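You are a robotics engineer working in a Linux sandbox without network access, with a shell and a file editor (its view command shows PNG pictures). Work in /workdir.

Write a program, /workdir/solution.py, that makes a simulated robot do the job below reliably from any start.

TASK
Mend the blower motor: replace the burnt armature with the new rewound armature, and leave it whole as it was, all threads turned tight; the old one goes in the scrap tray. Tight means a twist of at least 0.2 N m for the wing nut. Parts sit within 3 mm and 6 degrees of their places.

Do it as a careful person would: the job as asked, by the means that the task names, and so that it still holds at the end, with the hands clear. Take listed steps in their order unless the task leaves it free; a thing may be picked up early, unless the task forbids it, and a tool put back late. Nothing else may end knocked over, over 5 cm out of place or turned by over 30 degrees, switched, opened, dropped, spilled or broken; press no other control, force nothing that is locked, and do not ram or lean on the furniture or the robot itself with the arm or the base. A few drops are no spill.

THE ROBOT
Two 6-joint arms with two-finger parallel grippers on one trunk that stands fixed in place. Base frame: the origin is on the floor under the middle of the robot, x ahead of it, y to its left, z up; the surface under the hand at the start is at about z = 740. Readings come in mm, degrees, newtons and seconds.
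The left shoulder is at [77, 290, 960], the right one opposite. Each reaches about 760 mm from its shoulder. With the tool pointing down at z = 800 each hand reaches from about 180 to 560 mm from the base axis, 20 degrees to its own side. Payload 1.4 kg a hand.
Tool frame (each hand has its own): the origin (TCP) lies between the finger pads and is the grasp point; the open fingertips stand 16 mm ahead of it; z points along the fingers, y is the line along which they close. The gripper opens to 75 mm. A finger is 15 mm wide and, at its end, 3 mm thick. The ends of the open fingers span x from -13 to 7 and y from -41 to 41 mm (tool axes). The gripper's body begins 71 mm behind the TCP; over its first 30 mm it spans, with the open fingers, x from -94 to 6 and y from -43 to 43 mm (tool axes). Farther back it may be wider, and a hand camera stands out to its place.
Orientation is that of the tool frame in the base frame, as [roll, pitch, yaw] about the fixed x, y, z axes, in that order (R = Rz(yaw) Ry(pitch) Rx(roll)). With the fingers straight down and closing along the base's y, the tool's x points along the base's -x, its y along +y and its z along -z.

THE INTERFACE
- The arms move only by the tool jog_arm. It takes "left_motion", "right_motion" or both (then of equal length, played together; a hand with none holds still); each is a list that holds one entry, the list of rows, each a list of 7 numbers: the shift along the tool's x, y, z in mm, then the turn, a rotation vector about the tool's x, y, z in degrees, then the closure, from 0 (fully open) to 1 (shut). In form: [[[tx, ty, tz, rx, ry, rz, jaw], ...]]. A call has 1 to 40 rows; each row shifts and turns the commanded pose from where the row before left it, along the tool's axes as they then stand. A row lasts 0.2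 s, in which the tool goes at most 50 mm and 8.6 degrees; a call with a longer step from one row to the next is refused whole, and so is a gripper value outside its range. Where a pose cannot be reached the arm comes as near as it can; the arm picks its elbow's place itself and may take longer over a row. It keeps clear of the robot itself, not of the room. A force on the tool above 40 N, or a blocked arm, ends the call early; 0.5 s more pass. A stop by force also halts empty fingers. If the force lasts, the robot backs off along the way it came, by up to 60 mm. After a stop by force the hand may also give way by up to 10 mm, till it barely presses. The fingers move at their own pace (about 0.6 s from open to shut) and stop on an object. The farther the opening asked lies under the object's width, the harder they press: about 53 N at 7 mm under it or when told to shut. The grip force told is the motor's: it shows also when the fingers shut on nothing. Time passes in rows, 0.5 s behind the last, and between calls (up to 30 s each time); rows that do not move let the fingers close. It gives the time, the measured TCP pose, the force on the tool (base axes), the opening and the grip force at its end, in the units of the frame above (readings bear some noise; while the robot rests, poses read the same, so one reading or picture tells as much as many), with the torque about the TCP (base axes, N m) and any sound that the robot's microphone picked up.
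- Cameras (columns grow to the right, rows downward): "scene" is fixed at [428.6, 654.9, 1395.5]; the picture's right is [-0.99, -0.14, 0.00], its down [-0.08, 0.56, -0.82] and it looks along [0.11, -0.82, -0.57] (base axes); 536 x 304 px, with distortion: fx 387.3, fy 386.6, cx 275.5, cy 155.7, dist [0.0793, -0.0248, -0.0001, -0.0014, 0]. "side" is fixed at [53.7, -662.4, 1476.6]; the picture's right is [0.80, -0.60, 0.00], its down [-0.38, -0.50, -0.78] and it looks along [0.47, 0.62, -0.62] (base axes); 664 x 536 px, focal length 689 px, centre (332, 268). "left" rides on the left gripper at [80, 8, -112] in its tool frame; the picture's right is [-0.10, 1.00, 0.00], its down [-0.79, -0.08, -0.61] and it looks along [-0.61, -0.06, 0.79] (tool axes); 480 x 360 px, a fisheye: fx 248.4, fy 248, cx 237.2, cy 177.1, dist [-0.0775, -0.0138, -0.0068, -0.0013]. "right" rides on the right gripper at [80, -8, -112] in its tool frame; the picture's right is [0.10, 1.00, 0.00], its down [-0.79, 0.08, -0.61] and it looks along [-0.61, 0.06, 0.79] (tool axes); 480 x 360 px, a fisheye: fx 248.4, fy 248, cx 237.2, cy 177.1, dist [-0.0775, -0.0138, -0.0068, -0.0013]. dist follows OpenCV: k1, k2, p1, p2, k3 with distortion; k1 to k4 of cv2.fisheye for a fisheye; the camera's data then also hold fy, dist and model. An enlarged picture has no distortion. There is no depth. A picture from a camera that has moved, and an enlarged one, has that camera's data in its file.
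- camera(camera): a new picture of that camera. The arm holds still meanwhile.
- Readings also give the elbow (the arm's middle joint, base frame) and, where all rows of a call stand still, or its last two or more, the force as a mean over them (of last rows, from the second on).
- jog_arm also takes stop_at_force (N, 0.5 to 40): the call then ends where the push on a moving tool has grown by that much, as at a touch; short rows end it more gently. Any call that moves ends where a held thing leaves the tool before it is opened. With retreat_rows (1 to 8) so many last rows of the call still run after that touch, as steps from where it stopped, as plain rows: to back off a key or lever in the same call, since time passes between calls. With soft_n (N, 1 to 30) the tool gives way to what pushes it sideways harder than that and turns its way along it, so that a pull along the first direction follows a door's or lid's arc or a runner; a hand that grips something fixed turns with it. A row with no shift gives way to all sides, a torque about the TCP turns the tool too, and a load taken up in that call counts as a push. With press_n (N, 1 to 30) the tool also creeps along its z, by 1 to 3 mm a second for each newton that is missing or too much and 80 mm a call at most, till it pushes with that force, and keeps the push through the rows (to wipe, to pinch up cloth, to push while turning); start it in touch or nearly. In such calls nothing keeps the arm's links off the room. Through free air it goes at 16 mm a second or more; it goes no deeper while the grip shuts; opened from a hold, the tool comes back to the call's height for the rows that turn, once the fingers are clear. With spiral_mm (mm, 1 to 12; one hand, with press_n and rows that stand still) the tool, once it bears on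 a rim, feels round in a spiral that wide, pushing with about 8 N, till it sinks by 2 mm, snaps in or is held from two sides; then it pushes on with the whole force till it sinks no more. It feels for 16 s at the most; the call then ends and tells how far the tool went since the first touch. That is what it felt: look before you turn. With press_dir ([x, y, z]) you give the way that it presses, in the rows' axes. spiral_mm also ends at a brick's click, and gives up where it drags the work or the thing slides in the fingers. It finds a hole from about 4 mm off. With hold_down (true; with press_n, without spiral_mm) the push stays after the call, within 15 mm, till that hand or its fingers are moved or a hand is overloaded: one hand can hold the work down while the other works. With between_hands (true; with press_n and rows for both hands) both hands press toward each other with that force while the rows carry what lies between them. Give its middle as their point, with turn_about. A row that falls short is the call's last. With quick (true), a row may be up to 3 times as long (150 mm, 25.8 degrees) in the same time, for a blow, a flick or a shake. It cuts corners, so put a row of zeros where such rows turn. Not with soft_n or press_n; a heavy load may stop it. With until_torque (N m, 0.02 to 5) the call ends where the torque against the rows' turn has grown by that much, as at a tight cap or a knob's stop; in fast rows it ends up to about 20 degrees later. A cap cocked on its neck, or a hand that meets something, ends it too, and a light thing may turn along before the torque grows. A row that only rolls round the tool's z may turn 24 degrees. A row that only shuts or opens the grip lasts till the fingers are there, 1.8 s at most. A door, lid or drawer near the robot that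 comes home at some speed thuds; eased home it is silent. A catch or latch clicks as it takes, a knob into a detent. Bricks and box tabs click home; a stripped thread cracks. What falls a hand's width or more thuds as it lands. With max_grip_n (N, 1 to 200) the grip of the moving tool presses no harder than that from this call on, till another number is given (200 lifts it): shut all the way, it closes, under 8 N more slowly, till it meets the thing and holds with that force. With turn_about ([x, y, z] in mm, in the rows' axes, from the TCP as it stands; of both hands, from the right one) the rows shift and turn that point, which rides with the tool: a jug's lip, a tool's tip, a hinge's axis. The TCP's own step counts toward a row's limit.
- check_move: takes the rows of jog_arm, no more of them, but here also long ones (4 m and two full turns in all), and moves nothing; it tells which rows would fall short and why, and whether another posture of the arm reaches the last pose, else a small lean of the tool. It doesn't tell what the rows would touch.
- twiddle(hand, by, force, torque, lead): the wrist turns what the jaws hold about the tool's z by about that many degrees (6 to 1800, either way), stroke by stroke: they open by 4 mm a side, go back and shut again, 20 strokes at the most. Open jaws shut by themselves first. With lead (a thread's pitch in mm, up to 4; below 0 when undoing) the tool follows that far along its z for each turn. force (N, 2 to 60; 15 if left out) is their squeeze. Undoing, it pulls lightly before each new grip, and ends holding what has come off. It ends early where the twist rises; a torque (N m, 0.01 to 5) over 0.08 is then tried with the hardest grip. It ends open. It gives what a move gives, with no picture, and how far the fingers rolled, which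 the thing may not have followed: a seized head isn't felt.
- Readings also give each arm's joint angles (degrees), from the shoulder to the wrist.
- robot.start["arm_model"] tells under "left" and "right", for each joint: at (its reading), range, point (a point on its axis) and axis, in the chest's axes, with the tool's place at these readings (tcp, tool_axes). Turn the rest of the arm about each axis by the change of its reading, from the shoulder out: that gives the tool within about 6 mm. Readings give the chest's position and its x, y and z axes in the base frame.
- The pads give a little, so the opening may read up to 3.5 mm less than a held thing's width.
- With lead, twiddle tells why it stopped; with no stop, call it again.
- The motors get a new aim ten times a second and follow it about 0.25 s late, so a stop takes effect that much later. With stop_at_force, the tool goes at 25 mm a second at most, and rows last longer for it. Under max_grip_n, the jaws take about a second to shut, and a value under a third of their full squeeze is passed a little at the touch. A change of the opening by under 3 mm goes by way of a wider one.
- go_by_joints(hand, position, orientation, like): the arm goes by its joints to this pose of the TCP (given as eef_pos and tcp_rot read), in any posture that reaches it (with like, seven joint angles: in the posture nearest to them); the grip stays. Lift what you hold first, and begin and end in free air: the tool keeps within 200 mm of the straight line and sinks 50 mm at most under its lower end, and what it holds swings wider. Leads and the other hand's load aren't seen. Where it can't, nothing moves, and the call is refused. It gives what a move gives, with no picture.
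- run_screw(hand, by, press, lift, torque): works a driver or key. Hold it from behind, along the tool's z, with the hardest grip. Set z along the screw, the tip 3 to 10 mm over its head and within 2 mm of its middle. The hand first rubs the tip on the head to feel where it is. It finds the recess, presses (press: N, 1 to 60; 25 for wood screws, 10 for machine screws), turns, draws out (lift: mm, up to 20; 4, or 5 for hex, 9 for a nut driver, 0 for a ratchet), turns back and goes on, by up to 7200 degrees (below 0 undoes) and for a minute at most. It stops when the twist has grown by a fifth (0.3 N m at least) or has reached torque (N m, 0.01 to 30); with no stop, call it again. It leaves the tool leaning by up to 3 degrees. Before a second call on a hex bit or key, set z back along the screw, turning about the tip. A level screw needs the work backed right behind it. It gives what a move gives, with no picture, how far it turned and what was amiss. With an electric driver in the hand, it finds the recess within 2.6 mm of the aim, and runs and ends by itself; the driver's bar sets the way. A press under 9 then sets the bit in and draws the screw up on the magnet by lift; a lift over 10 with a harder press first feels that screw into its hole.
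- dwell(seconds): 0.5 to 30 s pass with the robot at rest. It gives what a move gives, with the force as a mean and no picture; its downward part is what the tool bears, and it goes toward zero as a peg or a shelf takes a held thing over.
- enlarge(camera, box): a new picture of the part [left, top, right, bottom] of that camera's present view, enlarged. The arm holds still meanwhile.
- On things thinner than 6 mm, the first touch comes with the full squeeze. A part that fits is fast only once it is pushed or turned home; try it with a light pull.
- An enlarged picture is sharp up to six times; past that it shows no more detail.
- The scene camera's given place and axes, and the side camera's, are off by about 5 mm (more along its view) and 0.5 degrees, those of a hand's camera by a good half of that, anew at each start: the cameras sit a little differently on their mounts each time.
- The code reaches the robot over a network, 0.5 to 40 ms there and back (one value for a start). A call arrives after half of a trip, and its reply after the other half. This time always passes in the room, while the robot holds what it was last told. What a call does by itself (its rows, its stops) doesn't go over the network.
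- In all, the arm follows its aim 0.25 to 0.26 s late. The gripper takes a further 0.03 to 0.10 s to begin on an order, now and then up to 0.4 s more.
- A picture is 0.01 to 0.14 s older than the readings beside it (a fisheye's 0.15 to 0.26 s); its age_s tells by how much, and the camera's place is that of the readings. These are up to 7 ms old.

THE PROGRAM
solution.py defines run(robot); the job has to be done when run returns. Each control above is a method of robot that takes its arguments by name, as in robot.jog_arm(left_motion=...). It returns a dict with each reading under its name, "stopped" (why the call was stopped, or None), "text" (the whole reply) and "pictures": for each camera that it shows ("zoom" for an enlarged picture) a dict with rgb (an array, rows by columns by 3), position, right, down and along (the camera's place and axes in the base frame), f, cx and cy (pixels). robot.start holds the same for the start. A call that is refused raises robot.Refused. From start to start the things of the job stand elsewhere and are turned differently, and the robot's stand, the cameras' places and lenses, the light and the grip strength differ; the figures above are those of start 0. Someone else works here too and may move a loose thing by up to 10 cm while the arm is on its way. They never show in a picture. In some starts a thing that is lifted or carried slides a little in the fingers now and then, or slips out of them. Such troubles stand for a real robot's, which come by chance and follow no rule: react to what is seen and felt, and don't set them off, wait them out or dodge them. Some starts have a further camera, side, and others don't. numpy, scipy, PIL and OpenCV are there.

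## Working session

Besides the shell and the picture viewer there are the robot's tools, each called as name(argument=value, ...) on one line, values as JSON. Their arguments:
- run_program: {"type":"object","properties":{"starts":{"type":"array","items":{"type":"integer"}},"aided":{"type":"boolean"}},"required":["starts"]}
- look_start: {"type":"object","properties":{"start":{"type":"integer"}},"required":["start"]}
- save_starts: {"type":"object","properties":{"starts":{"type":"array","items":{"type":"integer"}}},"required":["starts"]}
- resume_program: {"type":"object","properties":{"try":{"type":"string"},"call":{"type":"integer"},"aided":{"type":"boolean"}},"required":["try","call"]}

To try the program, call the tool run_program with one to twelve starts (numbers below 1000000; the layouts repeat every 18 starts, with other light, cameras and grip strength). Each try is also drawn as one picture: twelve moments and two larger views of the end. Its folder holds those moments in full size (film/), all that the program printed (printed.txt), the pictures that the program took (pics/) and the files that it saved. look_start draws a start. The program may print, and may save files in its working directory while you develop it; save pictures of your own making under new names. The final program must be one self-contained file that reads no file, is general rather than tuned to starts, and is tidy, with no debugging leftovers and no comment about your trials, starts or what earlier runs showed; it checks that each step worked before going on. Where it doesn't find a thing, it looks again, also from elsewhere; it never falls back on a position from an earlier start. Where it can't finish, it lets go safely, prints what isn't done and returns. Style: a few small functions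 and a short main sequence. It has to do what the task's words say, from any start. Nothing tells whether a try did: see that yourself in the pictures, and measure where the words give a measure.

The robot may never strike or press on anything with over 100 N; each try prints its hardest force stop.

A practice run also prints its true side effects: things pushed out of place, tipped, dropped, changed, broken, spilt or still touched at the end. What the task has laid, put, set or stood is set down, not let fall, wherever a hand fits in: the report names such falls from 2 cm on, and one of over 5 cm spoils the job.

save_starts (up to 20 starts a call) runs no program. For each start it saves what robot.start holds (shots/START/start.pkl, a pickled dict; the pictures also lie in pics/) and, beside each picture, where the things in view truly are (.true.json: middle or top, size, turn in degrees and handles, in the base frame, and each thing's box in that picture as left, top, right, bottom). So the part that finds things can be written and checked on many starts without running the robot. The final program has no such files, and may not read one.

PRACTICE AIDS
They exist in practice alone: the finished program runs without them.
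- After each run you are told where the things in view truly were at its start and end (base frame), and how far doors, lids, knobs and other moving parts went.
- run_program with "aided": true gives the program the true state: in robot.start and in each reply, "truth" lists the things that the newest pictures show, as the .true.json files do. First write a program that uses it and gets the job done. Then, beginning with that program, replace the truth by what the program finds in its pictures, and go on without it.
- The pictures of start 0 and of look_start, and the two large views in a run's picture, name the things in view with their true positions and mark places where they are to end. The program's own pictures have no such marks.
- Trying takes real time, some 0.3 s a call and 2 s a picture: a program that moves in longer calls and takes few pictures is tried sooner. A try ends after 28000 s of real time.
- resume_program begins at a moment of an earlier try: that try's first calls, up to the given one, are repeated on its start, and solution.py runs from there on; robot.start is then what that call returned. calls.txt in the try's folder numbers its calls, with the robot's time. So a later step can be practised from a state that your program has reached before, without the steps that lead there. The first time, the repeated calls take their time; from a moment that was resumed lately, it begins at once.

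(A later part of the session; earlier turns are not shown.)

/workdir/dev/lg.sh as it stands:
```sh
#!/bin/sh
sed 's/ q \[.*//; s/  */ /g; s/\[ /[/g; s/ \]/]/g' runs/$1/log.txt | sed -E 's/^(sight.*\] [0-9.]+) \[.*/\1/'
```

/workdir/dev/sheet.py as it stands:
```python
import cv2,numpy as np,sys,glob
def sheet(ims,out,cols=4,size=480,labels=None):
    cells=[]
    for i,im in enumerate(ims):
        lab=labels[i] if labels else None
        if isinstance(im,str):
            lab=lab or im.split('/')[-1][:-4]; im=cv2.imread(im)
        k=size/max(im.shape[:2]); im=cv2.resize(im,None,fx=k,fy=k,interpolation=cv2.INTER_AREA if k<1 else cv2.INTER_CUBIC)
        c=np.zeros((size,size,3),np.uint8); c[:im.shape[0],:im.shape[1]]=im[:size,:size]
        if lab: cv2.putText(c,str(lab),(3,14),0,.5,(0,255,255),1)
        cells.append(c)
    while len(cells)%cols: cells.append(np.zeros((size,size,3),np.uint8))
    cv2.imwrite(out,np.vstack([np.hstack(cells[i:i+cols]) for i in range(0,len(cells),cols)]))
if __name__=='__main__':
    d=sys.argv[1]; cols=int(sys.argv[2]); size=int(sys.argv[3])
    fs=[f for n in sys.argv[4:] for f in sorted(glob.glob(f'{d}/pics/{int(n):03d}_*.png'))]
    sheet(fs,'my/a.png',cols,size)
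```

run_program(starts=[2,5,7,8,9,11], aided=true)

```text
start 2: the program ran to its end; ended at 1162 s after 689 calls; force stops 0; side effects: none; picture: runs/032_start2/film.png
truly, at the start (base frame, mm): rewound armature middle [583.0, 224.0, 796.0], turned 44.0 degrees; brush bridge middle [497.0, 70.0, 831.0], turned -90.0 degrees; wing nut middle [497.0, 116.0, 848.0], turned -90.0 degrees; wing nut middle [497.0, 24.0, 848.0], turned -90.0 degrees; burnt armature middle [497.0, 70.0, 806.0], turned -90.0 degrees; scrap top [515.0, -350.0, 744.0], turned -90.0 degrees; scrap tray middle [515.0, -350.0, 755.0], turned -90.0 degrees
truly, at the end (base frame, mm): rewound armature middle [497.0, 70.0, 806.0], turned 48.0 degrees; brush bridge middle [496.0, 71.0, 831.0], turned -90.0 degrees; wing nut middle [497.0, 116.0, 848.0], turned -82.0 degrees; wing nut middle [497.0, 24.0, 848.0], turned -127.0 degrees; burnt armature middle [521.0, -338.0, 767.0], turned -20.0 degrees; scrap top [515.0, -350.0, 744.0], turned -90.0 degrees; scrap tray middle [515.0, -350.0, 755.0], turned -90.0 degrees
Trouble: the burnt armature is not where it was.
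Trouble: the burnt armature is not where it was.
Trouble: the new armature is not where it was.
The motor is mended.

start 5: the program ran to its end; ended at 1270 s after 728 calls; force stops 0; side effects: none; picture: runs/032_start5/film.png
truly, at the start (base frame, mm): rewound armature middle [528.0, 308.0, 796.0], turned -10.0 degrees; brush bridge middle [497.0, 170.0, 831.0], turned -90.0 degrees; wing nut middle [497.0, 216.0, 848.0], turned -90.0 degrees; wing nut middle [497.0, 124.0, 848.0], turned -90.0 degrees; burnt armature middle [497.0, 170.0, 806.0], turned -90.0 degrees; scrap top [515.0, -250.0, 744.0], turned -90.0 degrees; scrap tray middle [515.0, -250.0, 755.0], turned -90.0 degrees; leaflet middle [721.0, 201.0, 873.0], turned -104.0 degrees
truly, at the end (base frame, mm): rewound armature middle [497.0, 170.0, 806.0], turned -6.0 degrees; brush bridge middle [496.0, 170.0, 831.0], turned -90.0 degrees; wing nut middle [497.0, 216.0, 848.0], turned -81.0 degrees; wing nut middle [497.0, 124.0, 848.0], turned -113.0 degrees; burnt armature middle [501.0, -234.0, 764.0], turned 116.0 degrees; scrap top [515.0, -250.0, 744.0], turned -90.0 degrees; scrap tray middle [515.0, -250.0, 755.0], turned -90.0 degrees
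Trouble: the left arm cannot follow a path.
Trouble: cannot find the burnt armature.
Trouble: cannot find the burnt armature.
Trouble: cannot find the burnt armature.
The motor is mended.

start 7: the program ran to its end; ended at 541 s after 301 calls; force stops 0; side effects: bl nut2 is still touched; picture: runs/032_start7/film.png
truly, at the start (base frame, mm): rewound armature middle [552.0, -124.0, 796.0], turned 157.0 degrees; brush bridge middle [497.0, 120.0, 831.0], turned -90.0 degrees; wing nut middle [497.0, 166.0, 848.0], turned -90.0 degrees; wing nut middle [497.0, 74.0, 848.0], turned -90.0 degrees; burnt armature middle [497.0, 120.0, 806.0], turned -90.0 degrees; scrap top [515.0, -300.0, 744.0], turned -90.0 degrees; scrap tray middle [515.0, -300.0, 755.0], turned -90.0 degrees
truly, at the end (base frame, mm): rewound armature middle [497.0, 120.0, 806.0], turned -155.0 degrees; brush bridge middle [497.0, 119.0, 831.0], turned -90.0 degrees; wing nut middle [347.0, 134.0, 749.0], turned -77.0 degrees; wing nut middle [276.0, 302.0, 1003.0], turned -90.0 degrees; burnt armature middle [519.0, -318.0, 767.0], turned -162.0 degrees; scrap top [515.0, -300.0, 744.0], turned -90.0 degrees; scrap tray middle [515.0, -300.0, 755.0], turned -90.0 degrees
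Trouble: no way to put the wing nut down.
Trouble: no way to put the wing nut down.
Trouble: no way to put the wing nut down.
Trouble: no way to put the wing nut down.
Trouble: no way to put the wing nut down.
Not done: tighten the first wing nut; tighten the second wing nut.

start 8: the program ran to its end; ended at 831 s after 459 calls; force stops 0; side effects: none; picture: runs/032_start8/film.png
truly, at the start (base frame, mm): rewound armature middle [619.0, 113.0, 796.0], turned -133.0 degrees; brush bridge middle [497.0, 270.0, 831.0], turned -90.0 degrees; wing nut middle [497.0, 316.0, 848.0], turned -90.0 degrees; wing nut middle [497.0, 224.0, 848.0], turned -90.0 degrees; burnt armature middle [497.0, 270.0, 806.0], turned -90.0 degrees; scrap top [515.0, -150.0, 744.0], turned -90.0 degrees; scrap tray middle [515.0, -150.0, 755.0], turned -90.0 degrees
truly, at the end (base frame, mm): rewound armature middle [497.0, 270.0, 806.0], turned -138.0 degrees; brush bridge middle [497.0, 270.0, 831.0], turned -90.0 degrees; wing nut middle [497.0, 316.0, 848.0], turned -45.0 degrees; wing nut middle [497.0, 224.0, 848.0], turned -56.0 degrees; burnt armature middle [542.0, -137.0, 767.0], turned -18.0 degrees; scrap top [515.0, -150.0, 744.0], turned -90.0 degrees; scrap tray middle [515.0, -150.0, 755.0], turned -90.0 degrees
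The motor is mended.

start 9: the program ran to its end; ended at 1032 s after 626 calls; force stops 0; side effects: none; picture: runs/032_start9/film.png
truly, at the start (base frame, mm): rewound armature middle [517.0, -97.0, 804.0], turned -147.0 degrees; brush bridge middle [497.0, 120.0, 831.0], turned -90.0 degrees; wing nut middle [497.0, 166.0, 848.0], turned -90.0 degrees; wing nut middle [497.0, 74.0, 848.0], turned -90.0 degrees; burnt armature middle [497.0, 120.0, 806.0], turned -90.0 degrees; scrap top [515.0, -300.0, 744.0], turned -90.0 degrees; scrap tray middle [515.0, -300.0, 755.0], turned -90.0 degrees
truly, at the end (base frame, mm): rewound armature middle [497.0, 120.0, 806.0], turned -118.0 degrees; brush bridge middle [496.0, 120.0, 831.0], turned -90.0 degrees; wing nut middle [497.0, 166.0, 848.0], turned -74.0 degrees; wing nut middle [497.0, 74.0, 848.0], turned -114.0 degrees; burnt armature middle [524.0, -316.0, 767.0], turned -157.0 degrees; scrap top [515.0, -300.0, 744.0], turned -90.0 degrees; scrap tray middle [515.0, -300.0, 755.0], turned -90.0 degrees
The motor is mended.

start 11: the program ran to its end; ended at 837 s after 464 calls; force stops 0; side effects: none; picture: runs/032_start11/film.png
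truly, at the start (base frame, mm): rewound armature middle [582.0, 69.0, 796.0], turned 36.0 degrees; brush bridge middle [447.0, 270.0, 831.0], turned -90.0 degrees; wing nut middle [447.0, 316.0, 848.0], turned -90.0 degrees; wing nut middle [447.0, 224.0, 848.0], turned -90.0 degrees; burnt armature middle [447.0, 270.0, 806.0], turned -90.0 degrees; scrap top [465.0, -150.0, 744.0], turned -90.0 degrees; scrap tray middle [465.0, -150.0, 755.0], turned -90.0 degrees
truly, at the end (base frame, mm): rewound armature middle [447.0, 270.0, 806.0], turned 32.0 degrees; brush bridge middle [447.0, 271.0, 831.0], turned -90.0 degrees; wing nut middle [447.0, 316.0, 848.0], turned -49.0 degrees; wing nut middle [447.0, 224.0, 848.0], turned -54.0 degrees; burnt armature middle [476.0, -141.0, 767.0], turned -37.0 degrees; scrap top [465.0, -150.0, 744.0], turned -90.0 degrees; scrap tray middle [465.0, -150.0, 755.0], turned -90.0 degrees
The motor is mended.
```

```bash
cd /workdir; for s in 2 5 7 8 9 11; do echo "== $s"; grep -n "!!\|TROUBLE\|STOPPED\|bad grasp" runs/032_start$s/log.txt | cut -c1-200; done; echo; sh dev/lg.sh 032_start2 | grep -n -B6 -A12 TROUBLE | cut -c1-170 | head -90
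```

```text
== 2
122:TROUBLE 280 the burnt armature is not where it was
141:TROUBLE 297 the burnt armature is not where it was
191:TROUBLE 345 the new armature is not where it was
== 5
40:TROUBLE 86 the left arm cannot follow a path
183:TROUBLE 270 cannot find the burnt armature
250:TROUBLE 327 cannot find the burnt armature
317:TROUBLE 384 cannot find the burnt armature
== 7
192:TROUBLE 295 no way to put the wing nut down
195:TROUBLE 296 no way to put the wing nut down
198:TROUBLE 297 no way to put the wing nut down
201:TROUBLE 298 no way to put the wing nut down
204:TROUBLE 299 no way to put the wing nut down
== 8
== 9
== 11

116-travel left [270. 300. 1020.] level 891 spare 18.5 [38.5 40.]
117-travel right [456.86 67.55 888.51] level 926 spare 2.0 [40. 20.27]
118-sight motor [0.88 5.07 10.36 0.31 0.28 -0.57] 0.83
119-refine burnt armature [0.08 -0.07 0.22 -0. 0.11 -1.58] 0.82 place [0.08 -0.07 10.22 0. 0.12 -1.58]
120-sight motor [-0.6 -3.11 -0.87 -0.27 0.19 -0.21] 0.87
121-refine burnt armature [0.13 0.32 -0.6 0.03 0.6 1.59] 0 place [0.08 -0.07 10.22 0. 0.12 -1.58]
122:TROUBLE 280 the burnt armature is not where it was
123-DUMP trouble280.pkl 280
124-travel right [270. -300. 1020.] level 891 spare 2.0 [6.48 40.]
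125-travel left [380. 90. 990.] level 990 spare 20.0 [40. 40.]
126-hunches burnt armature [[444, 76], [476, -220], [536, 204], [644, -152], [668, 8]] [0.08 0.04 0.04 0.06 0.06]
127- turns [0. 0.28 0.42 0.35 0.32 0. 0. 0. 0. 0.27 0.3 0.22 0.29 0.63 0.38 0.4 0.37 0.27 0.29 0.33 0.3 0.31 0.35 0.32 0.42] in view 1.0 True
128-sight burnt armature [16.72 6.5 4.01 0.03 -0.02 -5.92] 0.19
129- turns [0.42 0.35 0.4 0.26 0.36 0.42 0.33 0.44 0.39 0.33 0.39 0.4 0.51 0.48 0.34 0.3 0.31 0.25 0.19 0.21 0.2 0.25 0.34 0.36 0.32] in view 0.63 False
130- turns [0.57 0.44 0.43 0.41 0.44 0.46 0.56 0.54 0.53 0.38 0.35 0.36 0.41 0.43 0.33 0.4 0.47 0.45 0.41 0.44 0.42 0.47 0.46 0.45 0.54] in view 1.0 False
131-sight burnt armature [10.21 25.49 5.67 -1.41 -0.98 -3.55] 0.46
132-sight motor [0.77 0.49 -0.32 -0.12 0.14 -0.1] 0.84
133-refine burnt armature [-0.39 -0.36 -2.81 -0.22 -0.07 0.1] 0.85 place [-0.39 -0.36 10.18 -0.22 -0.07 0.1]
134-plan burnt armature ('right', 21, 'lean', 40)
135-travel left [270. 300. 1020.] level 990 spare 20.0 [40. 40.]
136-travel right [456.43 57.23 888.76] level 891 spare 0.8 [40. 20.31]
137-sight motor [-1.18 -0.44 1.1 -0.22 0.08 0.1] 0.86
138-refine burnt armature [-0.11 -0.06 -0.12 0.02 -0.42 -1.39] 0.72 place [-0.5 -0.42 10.06 -0.25 -0.45 13.7]
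139-sight motor [0.8 -1.34 0.05 -0.01 -0.01 -0.13] 0.83
140-refine burnt armature [1.7 0.42 -1.89 -0.53 2.55 -1.69] 0 place [-0.5 -0.42 10.06 -0.25 -0.45 13.7]
141:TROUBLE 297 the burnt armature is not where it was
142-DUMP trouble297.pkl 297
143-travel right [270. -300. 1020.] level 926 spare 1.5 [11.08 40.]
144-travel left [380. 90. 990.] level 990 spare 20.0 [40. 40.]
145-hunches burnt armature [[440, 76], [536, 208], [664, 4]] [0.08 0.05 0.07]
146- turns [0. 0.46 0.35 0.43 0.43 0. 0. 0. 0.25 0.14 0.28 0.31 0.26 0.35 0. 0.34 0.37 0.26 0.23 0.34 0.3 0.35 0.39 0.38 0.36] in view 1.0 True
147-sight burnt armature [15.24 -5.93 0.18 -0.07 -0. -1.17] 0.57
148-sight burnt armature [-4.24 -3.63 1.83 -0.08 0.05 2.16] 0.38
149- turns [0.56 0.4 0.44 0.43 0.42 0.43 0.52 0.52 0.54 0.44 0.32 0.35 0.42 0.41 0.44 0.45 0.45 0.49 0.45 0.41 0.43 0.39 0.41 0.5 0.42] in view 1.0 False
150-sight burnt armature [34.08 6.04 1.13 -0.47 0.04 -1.27] 0.35
151- turns [0.52 0.21 0.44 0.27 0.28 0.34 0.47 0.44 0.46 0.47 0.38 0.31 0.3 0.25 0.29 0.39 0.38 0.38 0.43 0.39 0.33 0.56 0.27 0.26 0.17] in view 0.51 False
152-sight motor [0.02 -0.01 0.03 -0.02 0.07 -0.04] 0.83
153-refine burnt armature [-0.22 -0.4 -2.94 -0.25 -0.13 -0.12] 0.88 place [-0.21 -0.39 10.06 -0.24 -0.13 -0.12]
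--
185-DUMP step4.pkl 341
186-plan new armature ('left', 24, 'lean', 20)
187-travel right [270. -300. 1020.] level 989 spare 5.0 [25. 25.]
188-travel left [468.35 65.99 900.01] level 900 spare 2.0 [25. 22.04]
189-sight motor [0.08 -0.58 -0.09 0.18 -0.15 0.07] 0.88
190-refine new armature [-1.07 -0.01 -2.37 -0.49 -6.22 -0.51] 0.16 place [0.36 0.27 12.59 -0.05 -1.51 -0.06]
191:TROUBLE 345 the new armature is not where it was
192-DUMP trouble345.pkl 345
193-travel left [380. 90. 990.] level 898 spare 5.0 [25. 25.]
194-hunches new armature [[564, 212]] [0.24]
195- turns [0.76 0.32 0.4 0.42 0.42 0.43 0.42 0.49 0.5 0.48 0.5 0.34 0.34 0.37 0.5 0.46 0.39 0.42 0.41 0.33 0.41 0.48 0.4 0.32 0.37] in view 0.78 False
196-sight motor [-0.19 0.18 0.08 -0.13 0.09 -0.12] 0.82
197-refine new armature [-0.14 -0.23 1.31 -0.66 -10.02 0.18] 0.22 place [0. 0. 13. 0. 0. 0.]
198-travel left [270. 300. 1020.] level 989 spare 5.0 [25. 25.]
199-travel right [380. -90. 990.] level 990 spare 5.0 [25. 25.]
200-hunches new armature [[568, 208]] [0.25]
201- turns [0.76 0.32 0.31 0.29 0.38 0.33 0.32 0.32 0.41 0.53 0.54 0.47 0.42 0.39 0.33 0.28 0.28 0.29 0.3 0.38 0.33 0.37 0.36 0.37 0.33] in view 1.0 False
202-sight new armature [-21.88 19.7 -2.21 -0.19 1.19 -5.13] 0.76
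203-sight new armature [6.86 -4.47 -0.87 -0.02 0.14 1.17] 0.74
```

```bash
cd /workdir; export PYTHONPATH=$PYTHONPATH:dev; sh dev/lg.sh 032_start2 | sed -n 1,24p | cut -c1-150; echo ....; sh dev/lg.sh 032_start5 | sed -n '30,42p;112,150p;318,345p' | sed -E 's/turns \[.*\] in/turns in/' | cut -c1-170; echo; for s in 2 7 8 9 11; do sh dev/lg.sh 032_start$s | grep -B6 "found burnt" | sed -E 's/turns \[.*\] in/turns in/' | cut -c1-150; done
```

```text
travel right [270. -300. 1020.] level 1013 spare 20.0 [40. 40.]
travel left [380. 90. 990.] level 990 spare 20.0 [40. 40.]
mount left [-2.72 -0.37 -1.2 0.02 0.17 -0.1] 0.80496955
travel left [380. 90. 990.] level 990 spare 20.0 [40. 40.]
hunches motor [[496, 68]] [0.16]
 turns [0.85 0.82 0.18 0.22 0.26 0.33 0.36 0.39 0.2 0.21 0.24 0.82 0.84 0.8 0.24 0.24 0.24 0.37 0.38 0.34 0.26 0.22 0.3 0.82] in view 1.0 False
sight motor [-11.23 -4.12 -0.96 0.96 -2.59 -0.02] 0.84
sight motor [0.11 0.16 0.48 -0.01 0.01 0.01] 0.83
found motor [493.82 65.83 740. 0. -0.01 -0.75]
hunches scrap tray [[516, -364]] [0.3]
 turns [0.84 0.85 0.14 0.14 0.75 0.85 0.84 0.84 0.24 0.17 0.34 0.74] in view 0.13 False
hunches rest [[488, -144]] [0.25]
 turns [0.8 0.81 0.4 0.28 0.24 0.42 0.43 0.3 0.28 0.31 0.8 0.81] in view 1.0 False
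sight rest [2.53 -1.56 0.08 0.21 0.15 -0.22] 0.81
sight rest [0.01 -0.29 0.33 0.06 0.06 0.04] 0.8
found rest [489.45 -155.57 739.94 0.03 0.02 -0.72]
hunches new armature [[432, -308], [448, -68], [456, -144]] [0.04 0.05 0.05]
 turns [0.3 0.33 0.21 0.25 0.23 0.23 0.18 0.19 0.21 0.14 0.12 0.14 0.14 0.34 0.2 0.23 0.2 0.21 0.18 0.17 0.16 0.13 0.11 0.18 0.22] in view 1.0 True
sight new armature [6.17 -0.48 30.21 0.01 -0. -1.51] 0.3
 turns [0.29 0.34 0.16 0.25 0.31 0.28 0.16 0.2 0.23 0.14 0.17 0.21 0.19 0.16 0.19 0.28 0.28 0.16 0.2 0.18 0.18 0.11 0.16 0.22 0.26] in view 1.0 True
sight new armature [1.44 -1.27 29.48 0.13 -0.01 -0.2] 0.3
 turns [0 0 0 0 0 0 0 0 0 0 0 0 0 0 0 0 0 0 0 0 0 0 0 0 0] in view 0.0 False
sight motor [0.03 0.29 0.46 -0.1 -0.04 0.02] 0.83
refine new armature [0.36 0.27 -0.41 -0.07 -1.51 -0.05] 0.72 place [0.36 0.27 12.59 -0.05 -1.51 -0.06]
....
refine wing nut [0.02 0.27 -0.49 -0.03 -0.31 0.27] 0.87 place [0.03 -45.72 98.51 -0.28 -0.21 90.27]
sight motor [0.67 -0.35 -0.35 0.03 -0.03 -0.05] 0.87
refine wing nut [0.11 -0.13 0.13 0.37 0.07 -2.08] 0.84 place [0.14 -45.86 98.64 0.07 -0.45 88.19]
sight motor [-2.73 1.15 -1.81 -0.23 0.61 0.09] 0.88
refine wing nut [0.05 -0.29 -0.06 0.24 0.02 1.25] 0.9 place [0.04 -46.29 98.94 0.08 -0.31 156.33]
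sight motor [-0.57 0.1 0.65 0.15 0.15 0.04] 0.89
refine wing nut [0.15 -0.38 0.1 0.17 -0.05 -0.03] 0.89 place [0.13 -46.39 101.03 -0.03 -0.25 155.02]
sight motor [-0.06 0.05 0.14 -0.03 0.08 -0.04] 0.87
refine wing nut [0.09 -0.34 -0.08 0.19 0.03 -0.52] 0.94 place [0.07 -46.34 102.95 0.09 -0.25 154.17]
#86 169s pull at [514.86 131.2 879.68] [-1.28 -0.36 10.73 0.19 0.5 -0.09] F [-0.9, 0.3, -1.3] M [0.02, -0.01, 0.0] o 30.4 59.7
TROUBLE 86 the left arm cannot follow a path
DUMP trouble86.pkl 86
lower wing nut tool z [0.17 0.04 -0.98] y [-0.26 0.97 -0.01] axis [0. 0. 1.]
hunches burnt armature [[524, -204]] [0.24]
 turns in view 1.0 False
sight burnt armature [-18.59 -0.36 1.57 -0.76 -0.53 2.59] 0.48
sight motor [-1.14 0.33 1.85 0.53 0.27 0.58] 0.82
refine burnt armature [-0.32 -1.04 -2.21 3.48 -8.29 0.13] 0.18 place [0. 0. 13. 0. 0. 0.]
travel left [270. 300. 1020.] level 987 spare 5.0 [25. 25.]
travel right [380. -90. 990.] level 990 spare 5.0 [25. 25.]
mount right [-1.47 -0.8 3.41 0.03 -0.01 0.09] 0.7277259
sight motor [-27.01 -10.33 -3.61 1.48 -0.75 -0.87] 0.85
sight scrap tray [-0.82 1.04 -1.9 0.32 -0.24 0.09] 0.73
sight rest [0.58 -1. 0.64 -0.17 0.07 0.03] 0.83
sight new armature [4.04 -1.49 1.02 -0.01 -0.11 0.72] 0
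sight brush bridge [0.41 -0.28 1.15 -0.02 -0.17 0.22] 0
sight wing nut [0.18 3.05 1.25 -0.31 -0.35 0.03] 0
sight wing nut [-0.22 0.38 0.3 0.09 0.04 -0.14] 0.85
travel right [380. -90. 990.] level 990 spare 5.0 [25. 25.]
hunches burnt armature [[484, 144], [528, -220]] [0.12 0.24]
 turns in view 1.0 False
sight burnt armature [-15.15 -19.47 0.95 0.06 -0.07 6.72] 0.51
 turns in view 1.0 True
sight burnt armature [5.59 3.51 1.41 0.01 -0.01 0.93] 0.31
sight motor [0.28 1.08 3.62 -0.16 0.11 -0.04] 0.76
refine burnt armature [-0.44 0.36 -0.71 -3.99 -9.37 -0.01] 0.18 place [0. 0. 13. 0. 0. 0.]
travel right [270. -300. 1020.] level 986 spare 5.0 [25. 25.]
travel left [380. 280. 990.] level 990 spare 5.0 [25. 25.]
hunches burnt armature [[528, -212], [624, 112]] [0.29 0.15]
 turns in view 0.0 True
 turns in view 0.63 False
sight motor [0.36 -2. 0.88 -0.02 0.06 -0.19] 0.78
refine burnt armature [-0.35 -0.54 -2.62 -3.01 -8.62 0.1] 0.16 place [0. 0. 13. 0. 0. 0.]
travel left [270. 300. 1020.] level 988 spare 5.0 [25. 25.]
travel right [380. -280. 990.] level 990 spare 5.0 [25. 25.]
hunches burnt armature [[492, 148], [524, -252], [608, 60]] [0.19 0.22 0.12]
 turns in view 1.0 False
sight burnt armature [-1.6 -25.22 1.25 -0.65 -2.42 9.35] 0.5
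 turns in view 0.0 True
 turns in view 1.0 False
sight burnt armature [73.82 -5.85 -0.64 -0.62 0.23 7.01] 0.31
sight motor [-0.42 -7.76 -2.69 -2.85 -0.27 0.13] 0.65
DUMP trouble384.pkl 384
travel right [270. -300. 1020.] level 989 spare 5.0 [25. 25.]
travel left [380. 90. 990.] level 990 spare 5.0 [25. 25.]
hunches burnt armature [[516, -216], [620, 108]] [0.25 0.13]
 turns in view 1.0 False
sight burnt armature [-22.94 -3.59 0.48 -0.27 -0.17 3.52] 0.49
 turns in view 1.0 False
sight burnt armature [3.39 -11.47 1.19 0. -0.19 1.99] 0.4
sight motor [0.24 0.58 0.01 -0.12 -0.14 0.07] 0.83
refine burnt armature [-1.02 1.34 -1.86 3.55 -8.58 -0.07] 0.21 place [0. 0. 13. 0. 0. 0.]
travel left [270. 300. 1020.] level 988 spare 5.0 [25. 25.]
travel right [380. -90. 990.] level 990 spare 5.0 [25. 25.]
hunches burnt armature [[480, 140], [516, -224]] [0.13 0.23]
 turns in view 1.0 False
sight burnt armature [-14.93 -14.06 -0.99 0.01 0.01 5.62] 0.51
 turns in view 1.0 True
sight burnt armature [10.29 -27.24 -10.63 -0.15 0.01 2.71] 0.33
sight motor [-0.14 -0.48 -0.26 0.04 0.1 -0.02] 0.78
refine burnt armature [-0.3 0.19 -0.43 -4.51 -9.1 -0.01] 0.17 place [0. 0. 13. 0. 0. 0.]
travel right [270. -300. 1020.] level 990 spare 5.0 [25. 25.]
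travel left [380. 280. 990.] level 990 spare 5.0 [25. 25.]
hunches burnt armature [[520, -212]] [0.29]
 turns in view 0.0 True
sight motor [0.72 -0.23 -0.01 -0.06 0.15 0.01] 0.8
refine burnt armature [-1. -0.83 -3.15 -3.18 -7.2 0.05] 0.21 place [0. 0. 13. 0. 0. 0.]
travel left [270. 300. 1020.] level 988 spare 5.0 [25. 25.]
travel right [380. -280. 990.] level 990 spare 5.0 [25. 25.]
hunches burnt armature [[484, 124], [516, -236], [624, 92]] [0.13 0.23 0.12]

travel left [270. 300. 1020.] level 987 spare 20.0 [40. 40.]
travel right [380. -90. 990.] level 990 spare 20.0 [40. 40.]
hunches burnt armature [[496, -340]] [0.24]
 turns in view 1.0 False
sight burnt armature [-0.43 0.9 1.62 -0.11 -0.2 -0.12] 0.73
sight burnt armature [-0.51 0.36 0.54 0. -0.03 -0.02] 0.79
found burnt armature [492.74 -394.8 762.3 20.28 116.54 116.57]
travel left [270. 300. 1020.] level 988 spare 5.0 [25. 25.]
travel right [380. -90. 990.] level 990 spare 5.0 [25. 25.]
hunches burnt armature [[504, -288]] [0.25]
 turns in view 1.0 False
sight burnt armature [8.76 -1.2 2.08 -0.23 -0.28 -1.18] 0.8
sight burnt armature [-0.11 0.11 0.26 0.02 -0.01 0.01] 0.8
found burnt armature [504.47 -272.37 762.3 89.2 14.06 14.06]
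#204 387s opened at [523.71 -116.92 808.76] F [-3.8, 3.2, 0.6] M [0.04, -0.01, -0.03] o 36.3 0.1
travel left [380. 90. 990.] level 891 spare 5.0 [25. 25.]
hunches burnt armature [[520, -136], [552, -448]] [0.25 0.17]
 turns in view 1.0 False
sight burnt armature [0.86 0.16 1.36 -0.08 -0.27 -0.27] 0.68
sight burnt armature [-0.39 -0.24 -0.21 -0.02 0.08 0.11] 0.72
found burnt armature [519.75 -190.81 762.29 18.55 117.59 117.61]
travel left [270. 300. 1020.] level 983 spare 5.0 [25. 25.]
travel right [380. -90. 990.] level 990 spare 5.0 [25. 25.]
hunches burnt armature [[504, -292]] [0.26]
 turns in view 1.0 False
sight burnt armature [4.49 1.51 2.84 -0.56 -0.51 -0.84] 0.84
sight burnt armature [-0.29 -0.19 0.61 0.09 -0.05 0.] 0.8
found burnt armature [502.57 -274.31 762.33 88.67 18.03 18.03]
#199 383s opened at [465.43 -130.68 806.18] F [3.4, -2.3, -0.4] M [0.0, 0.02, 0.03] o 36.5 0.0
travel left [380. 90. 990.] level 891 spare 5.0 [25. 25.]
hunches burnt armature [[440, -144], [556, -456], [644, -456], [700, 52]] [0.23 0.16 0.13 0.12]
 turns in view 1.0 False
sight burnt armature [-0.4 0.18 0.99 -0.13 -0.17 -0.01] 0.75
sight burnt armature [-0.42 0.12 0.07 -0.02 -0.05 0.06] 0.8
found burnt armature [424.89 -192.11 762.29 36.28 105.37 105.39]
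```

```bash
cd /workdir; export PYTHONPATH=$PYTHONPATH:dev; sh dev/lg.sh 032_start7 | sed -n '178,196p' | cut -c1-190; ls runs/032_start5 | grep -n "burnt\|spot" | head -30 | tr '\n' ' '; ls runs/032_start2 | grep "^v" | sed -n 28,50p | tr '\n' ' '
```

```text
#282 511s down at [493.55 118.41 856.45] [0.47 -0.63 -2.5 0.02 -0.13 -0.01] F [-0.7, -0.1, 3.4] M [-0.1, 0.03, -0.04] o 20.4 56.5
#283 513s opened at [493.74 118.4 857.14] F [-0.8, 0.5, 0.2] M [0.06, 0.03, 0.01] o 40.5 0.1
sight motor [0.6 0.22 -1.18 -0.05 -0.14 0.03] 0.88
refine brush bridge [0.36 -0.75 -0.62 0.04 -0.37 0.02] 0.82 place [0.36 -0.75 90.38 0.04 -0.37 0.02]
DUMP step6.pkl 285
wrench left 10 180 -30.0 8
plan wing nut ('left', 3, 'lean', 10)
travel left [371.7 164.42 806.54] level 891 spare 3.0 [23.02 25.]
sight wing nut [-0.57 1.68 -0.38 0.04 -0.26 0.22] 0.84
sight wing nut [1.07 -0.45 0.6 0.02 -0.32 0.05] 0.8
#292 525s at grip at [380.13 166.53 763.72] [0.85 0.01 1.49 -0.09 0.09 0.11] F [0.6, -1.1, 0.4] M [0.0, 0.03, -0.01] o 48.5 0.1
#293 526s shut at [380.05 166.53 763.74] [0.76 0.01 1.52 -0.07 0.14 0.11] F [-0.3, 0.0, -1.2] M [-0.04, -0.04, 0.02] o 30.4 56.8
#294 528s lifted at [380.14 166.86 783.06] [0.09 0.34 -0.68 0.01 -0.02 0.02] F [-0.1, -0.4, 0.1] M [-0.04, 0.01, 0.03] o 30.4 56.7
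refine wing nut [-1.06 -0.37 0.16 -0.62 -0.38 0.29] 0.81 place [2.77 -0.18 23.32 122.29 -122.79 -11.]
TROUBLE 295 no way to put the wing nut down
DUMP trouble295.pkl 295
wrench left 10 180 -30.0 9
TROUBLE 296 no way to put the wing nut down
DUMP trouble296.pkl 296
24:v003_spot.jpg 25:v004_spot.jpg 27:v006_spot.jpg 29:v008_spot.jpg 31:v010_spot.jpg 53:v032_wide_burnt_armature.jpg 55:v034_spot.jpg 60:v039_wide_burnt_armature.jpg 62:v041_spot.jpg 64:v043_spot.jpg 66:v045_wide_burnt_armature.jpg 67:v046_spot.jpg 68:v047_spot.jpg 70:v049_wide_burnt_armature.jpg 72:v051_spot.jpg 73:v052_spot.jpg 75:v054_spot.jpg 77:v056_wide_burnt_armature.jpg 79:v058_spot.jpg 80:v059_spot.jpg 82:v061_wide_burnt_armature.jpg 84:v063_spot.jpg 85:v064_spot.jpg 86:v065_spot.jpg 88:v067_wide_burnt_armature.jpg 89:v068_spot.jpg 91:v070_wide_burnt_armature.jpg 93:v072_spot.jpg 94:v073_spot.jpg 96:v075_wide_burnt_armature.jpg v028_refine.jpg v029_refine.jpg v030_refine.jpg v031_refine.jpg v032_refine.jpg v033_refine.jpg v034_refine.jpg v035_refine.jpg v036_refine.jpg v037_refine.jpg v038_refine.jpg v039_wide_burnt_armature.jpg v040_miss.jpg v041_spot.jpg v042_spot.jpg v043_miss.jpg v044_spot.jpg v045_refine.jpg v046_refine.jpg v047_refine.jpg v048_wide_burnt_armature.jpg v049_miss.jpg v050_spot.jpg 
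```

```bash
cd /workdir; export PYTHONPATH=$PYTHONPATH:dev; python3 - <<'E'
from sheet import *
a='runs/032_start5/'; b='runs/032_start2/'
import glob
fs=[a+'v032_wide_burnt_armature.jpg',a+'v034_spot.jpg',a+'v041_spot.jpg',a+'v051_spot.jpg',b+'v037_refine.jpg',b+'v038_refine.jpg',b+'v041_spot.jpg',b+'v045_refine.jpg']
sheet(fs,'my/a.jpg',4,440)
E
sh dev/lg.sh 032_start5 | grep -B8 "found burnt" | sed -E 's/turns \[.*\] in/turns in/' | cut -c1-150; sh dev/lg.sh 032_start5 | grep -A8 "lower burnt" | cut -c1-180
```

```text
sight motor [0.28 -0.01 -0.28 -0.07 0.08 -0.14] 0.75
refine burnt armature [0.13 -0.13 2.56 0.31 -1.61 0.72] 0 place [0. 0. 13. 0. 0. 0.]
travel right [270. -300. 1020.] level 989 spare 5.0 [25. 25.]
travel left [290. 180. 990.] level 990 spare 5.0 [25. 25.]
hunches burnt armature [[512, -212], [616, 108]] [0.26 0.13]
 turns in view 0.95 False
sight burnt armature [-29.3 -6.97 0.51 -0.41 -0.27 3.48] 0.59
sight burnt armature [-1.27 0.87 -0.12 -0.08 -0.03 0.1] 0.55
found burnt armature [542.71 -260.6 762.34 29.83 -110.23 -110.23]
lower burnt armature tool z [0.61 -0.64 -0.46] y [-0.19 0.45 -0.87] axis [-0.33 0.8 0.5]
travel left [530.85 -196.93 825.7] level 1014 spare 2.0 [12.43 19.87]
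sight scrap tray [0.61 0.99 -2.47 -1.02 -0.08 -1.2] 0.67
refine burnt armature [-0.18 -0.04 0.04 -0.13 0.06 0.27] 0.86 place [31.77 0.83 99.29 -0.05 -161.55 0.97]
 aim [-0.45 2.18 24.1 1.15 0.56 1.73]
#202 393s down at [530.63 -198.62 804.28] [-0.93 -1.71 -1.3 -0.44 -0.64 0.] F [-3.4, 2.4, -2.5] M [0.21, 0.13, 0.02] o 7.3 60.0
#203 395s opened at [528.83 -198.59 802.67] F [-3.0, 2.2, 1.8] M [0.0, -0.05, 0.01] o 36.4 0.4
travel left [380. 90. 990.] level 891 spare 4.4 [24.38 25.]
hunches burnt armature [[524, -204]] [0.24]
```

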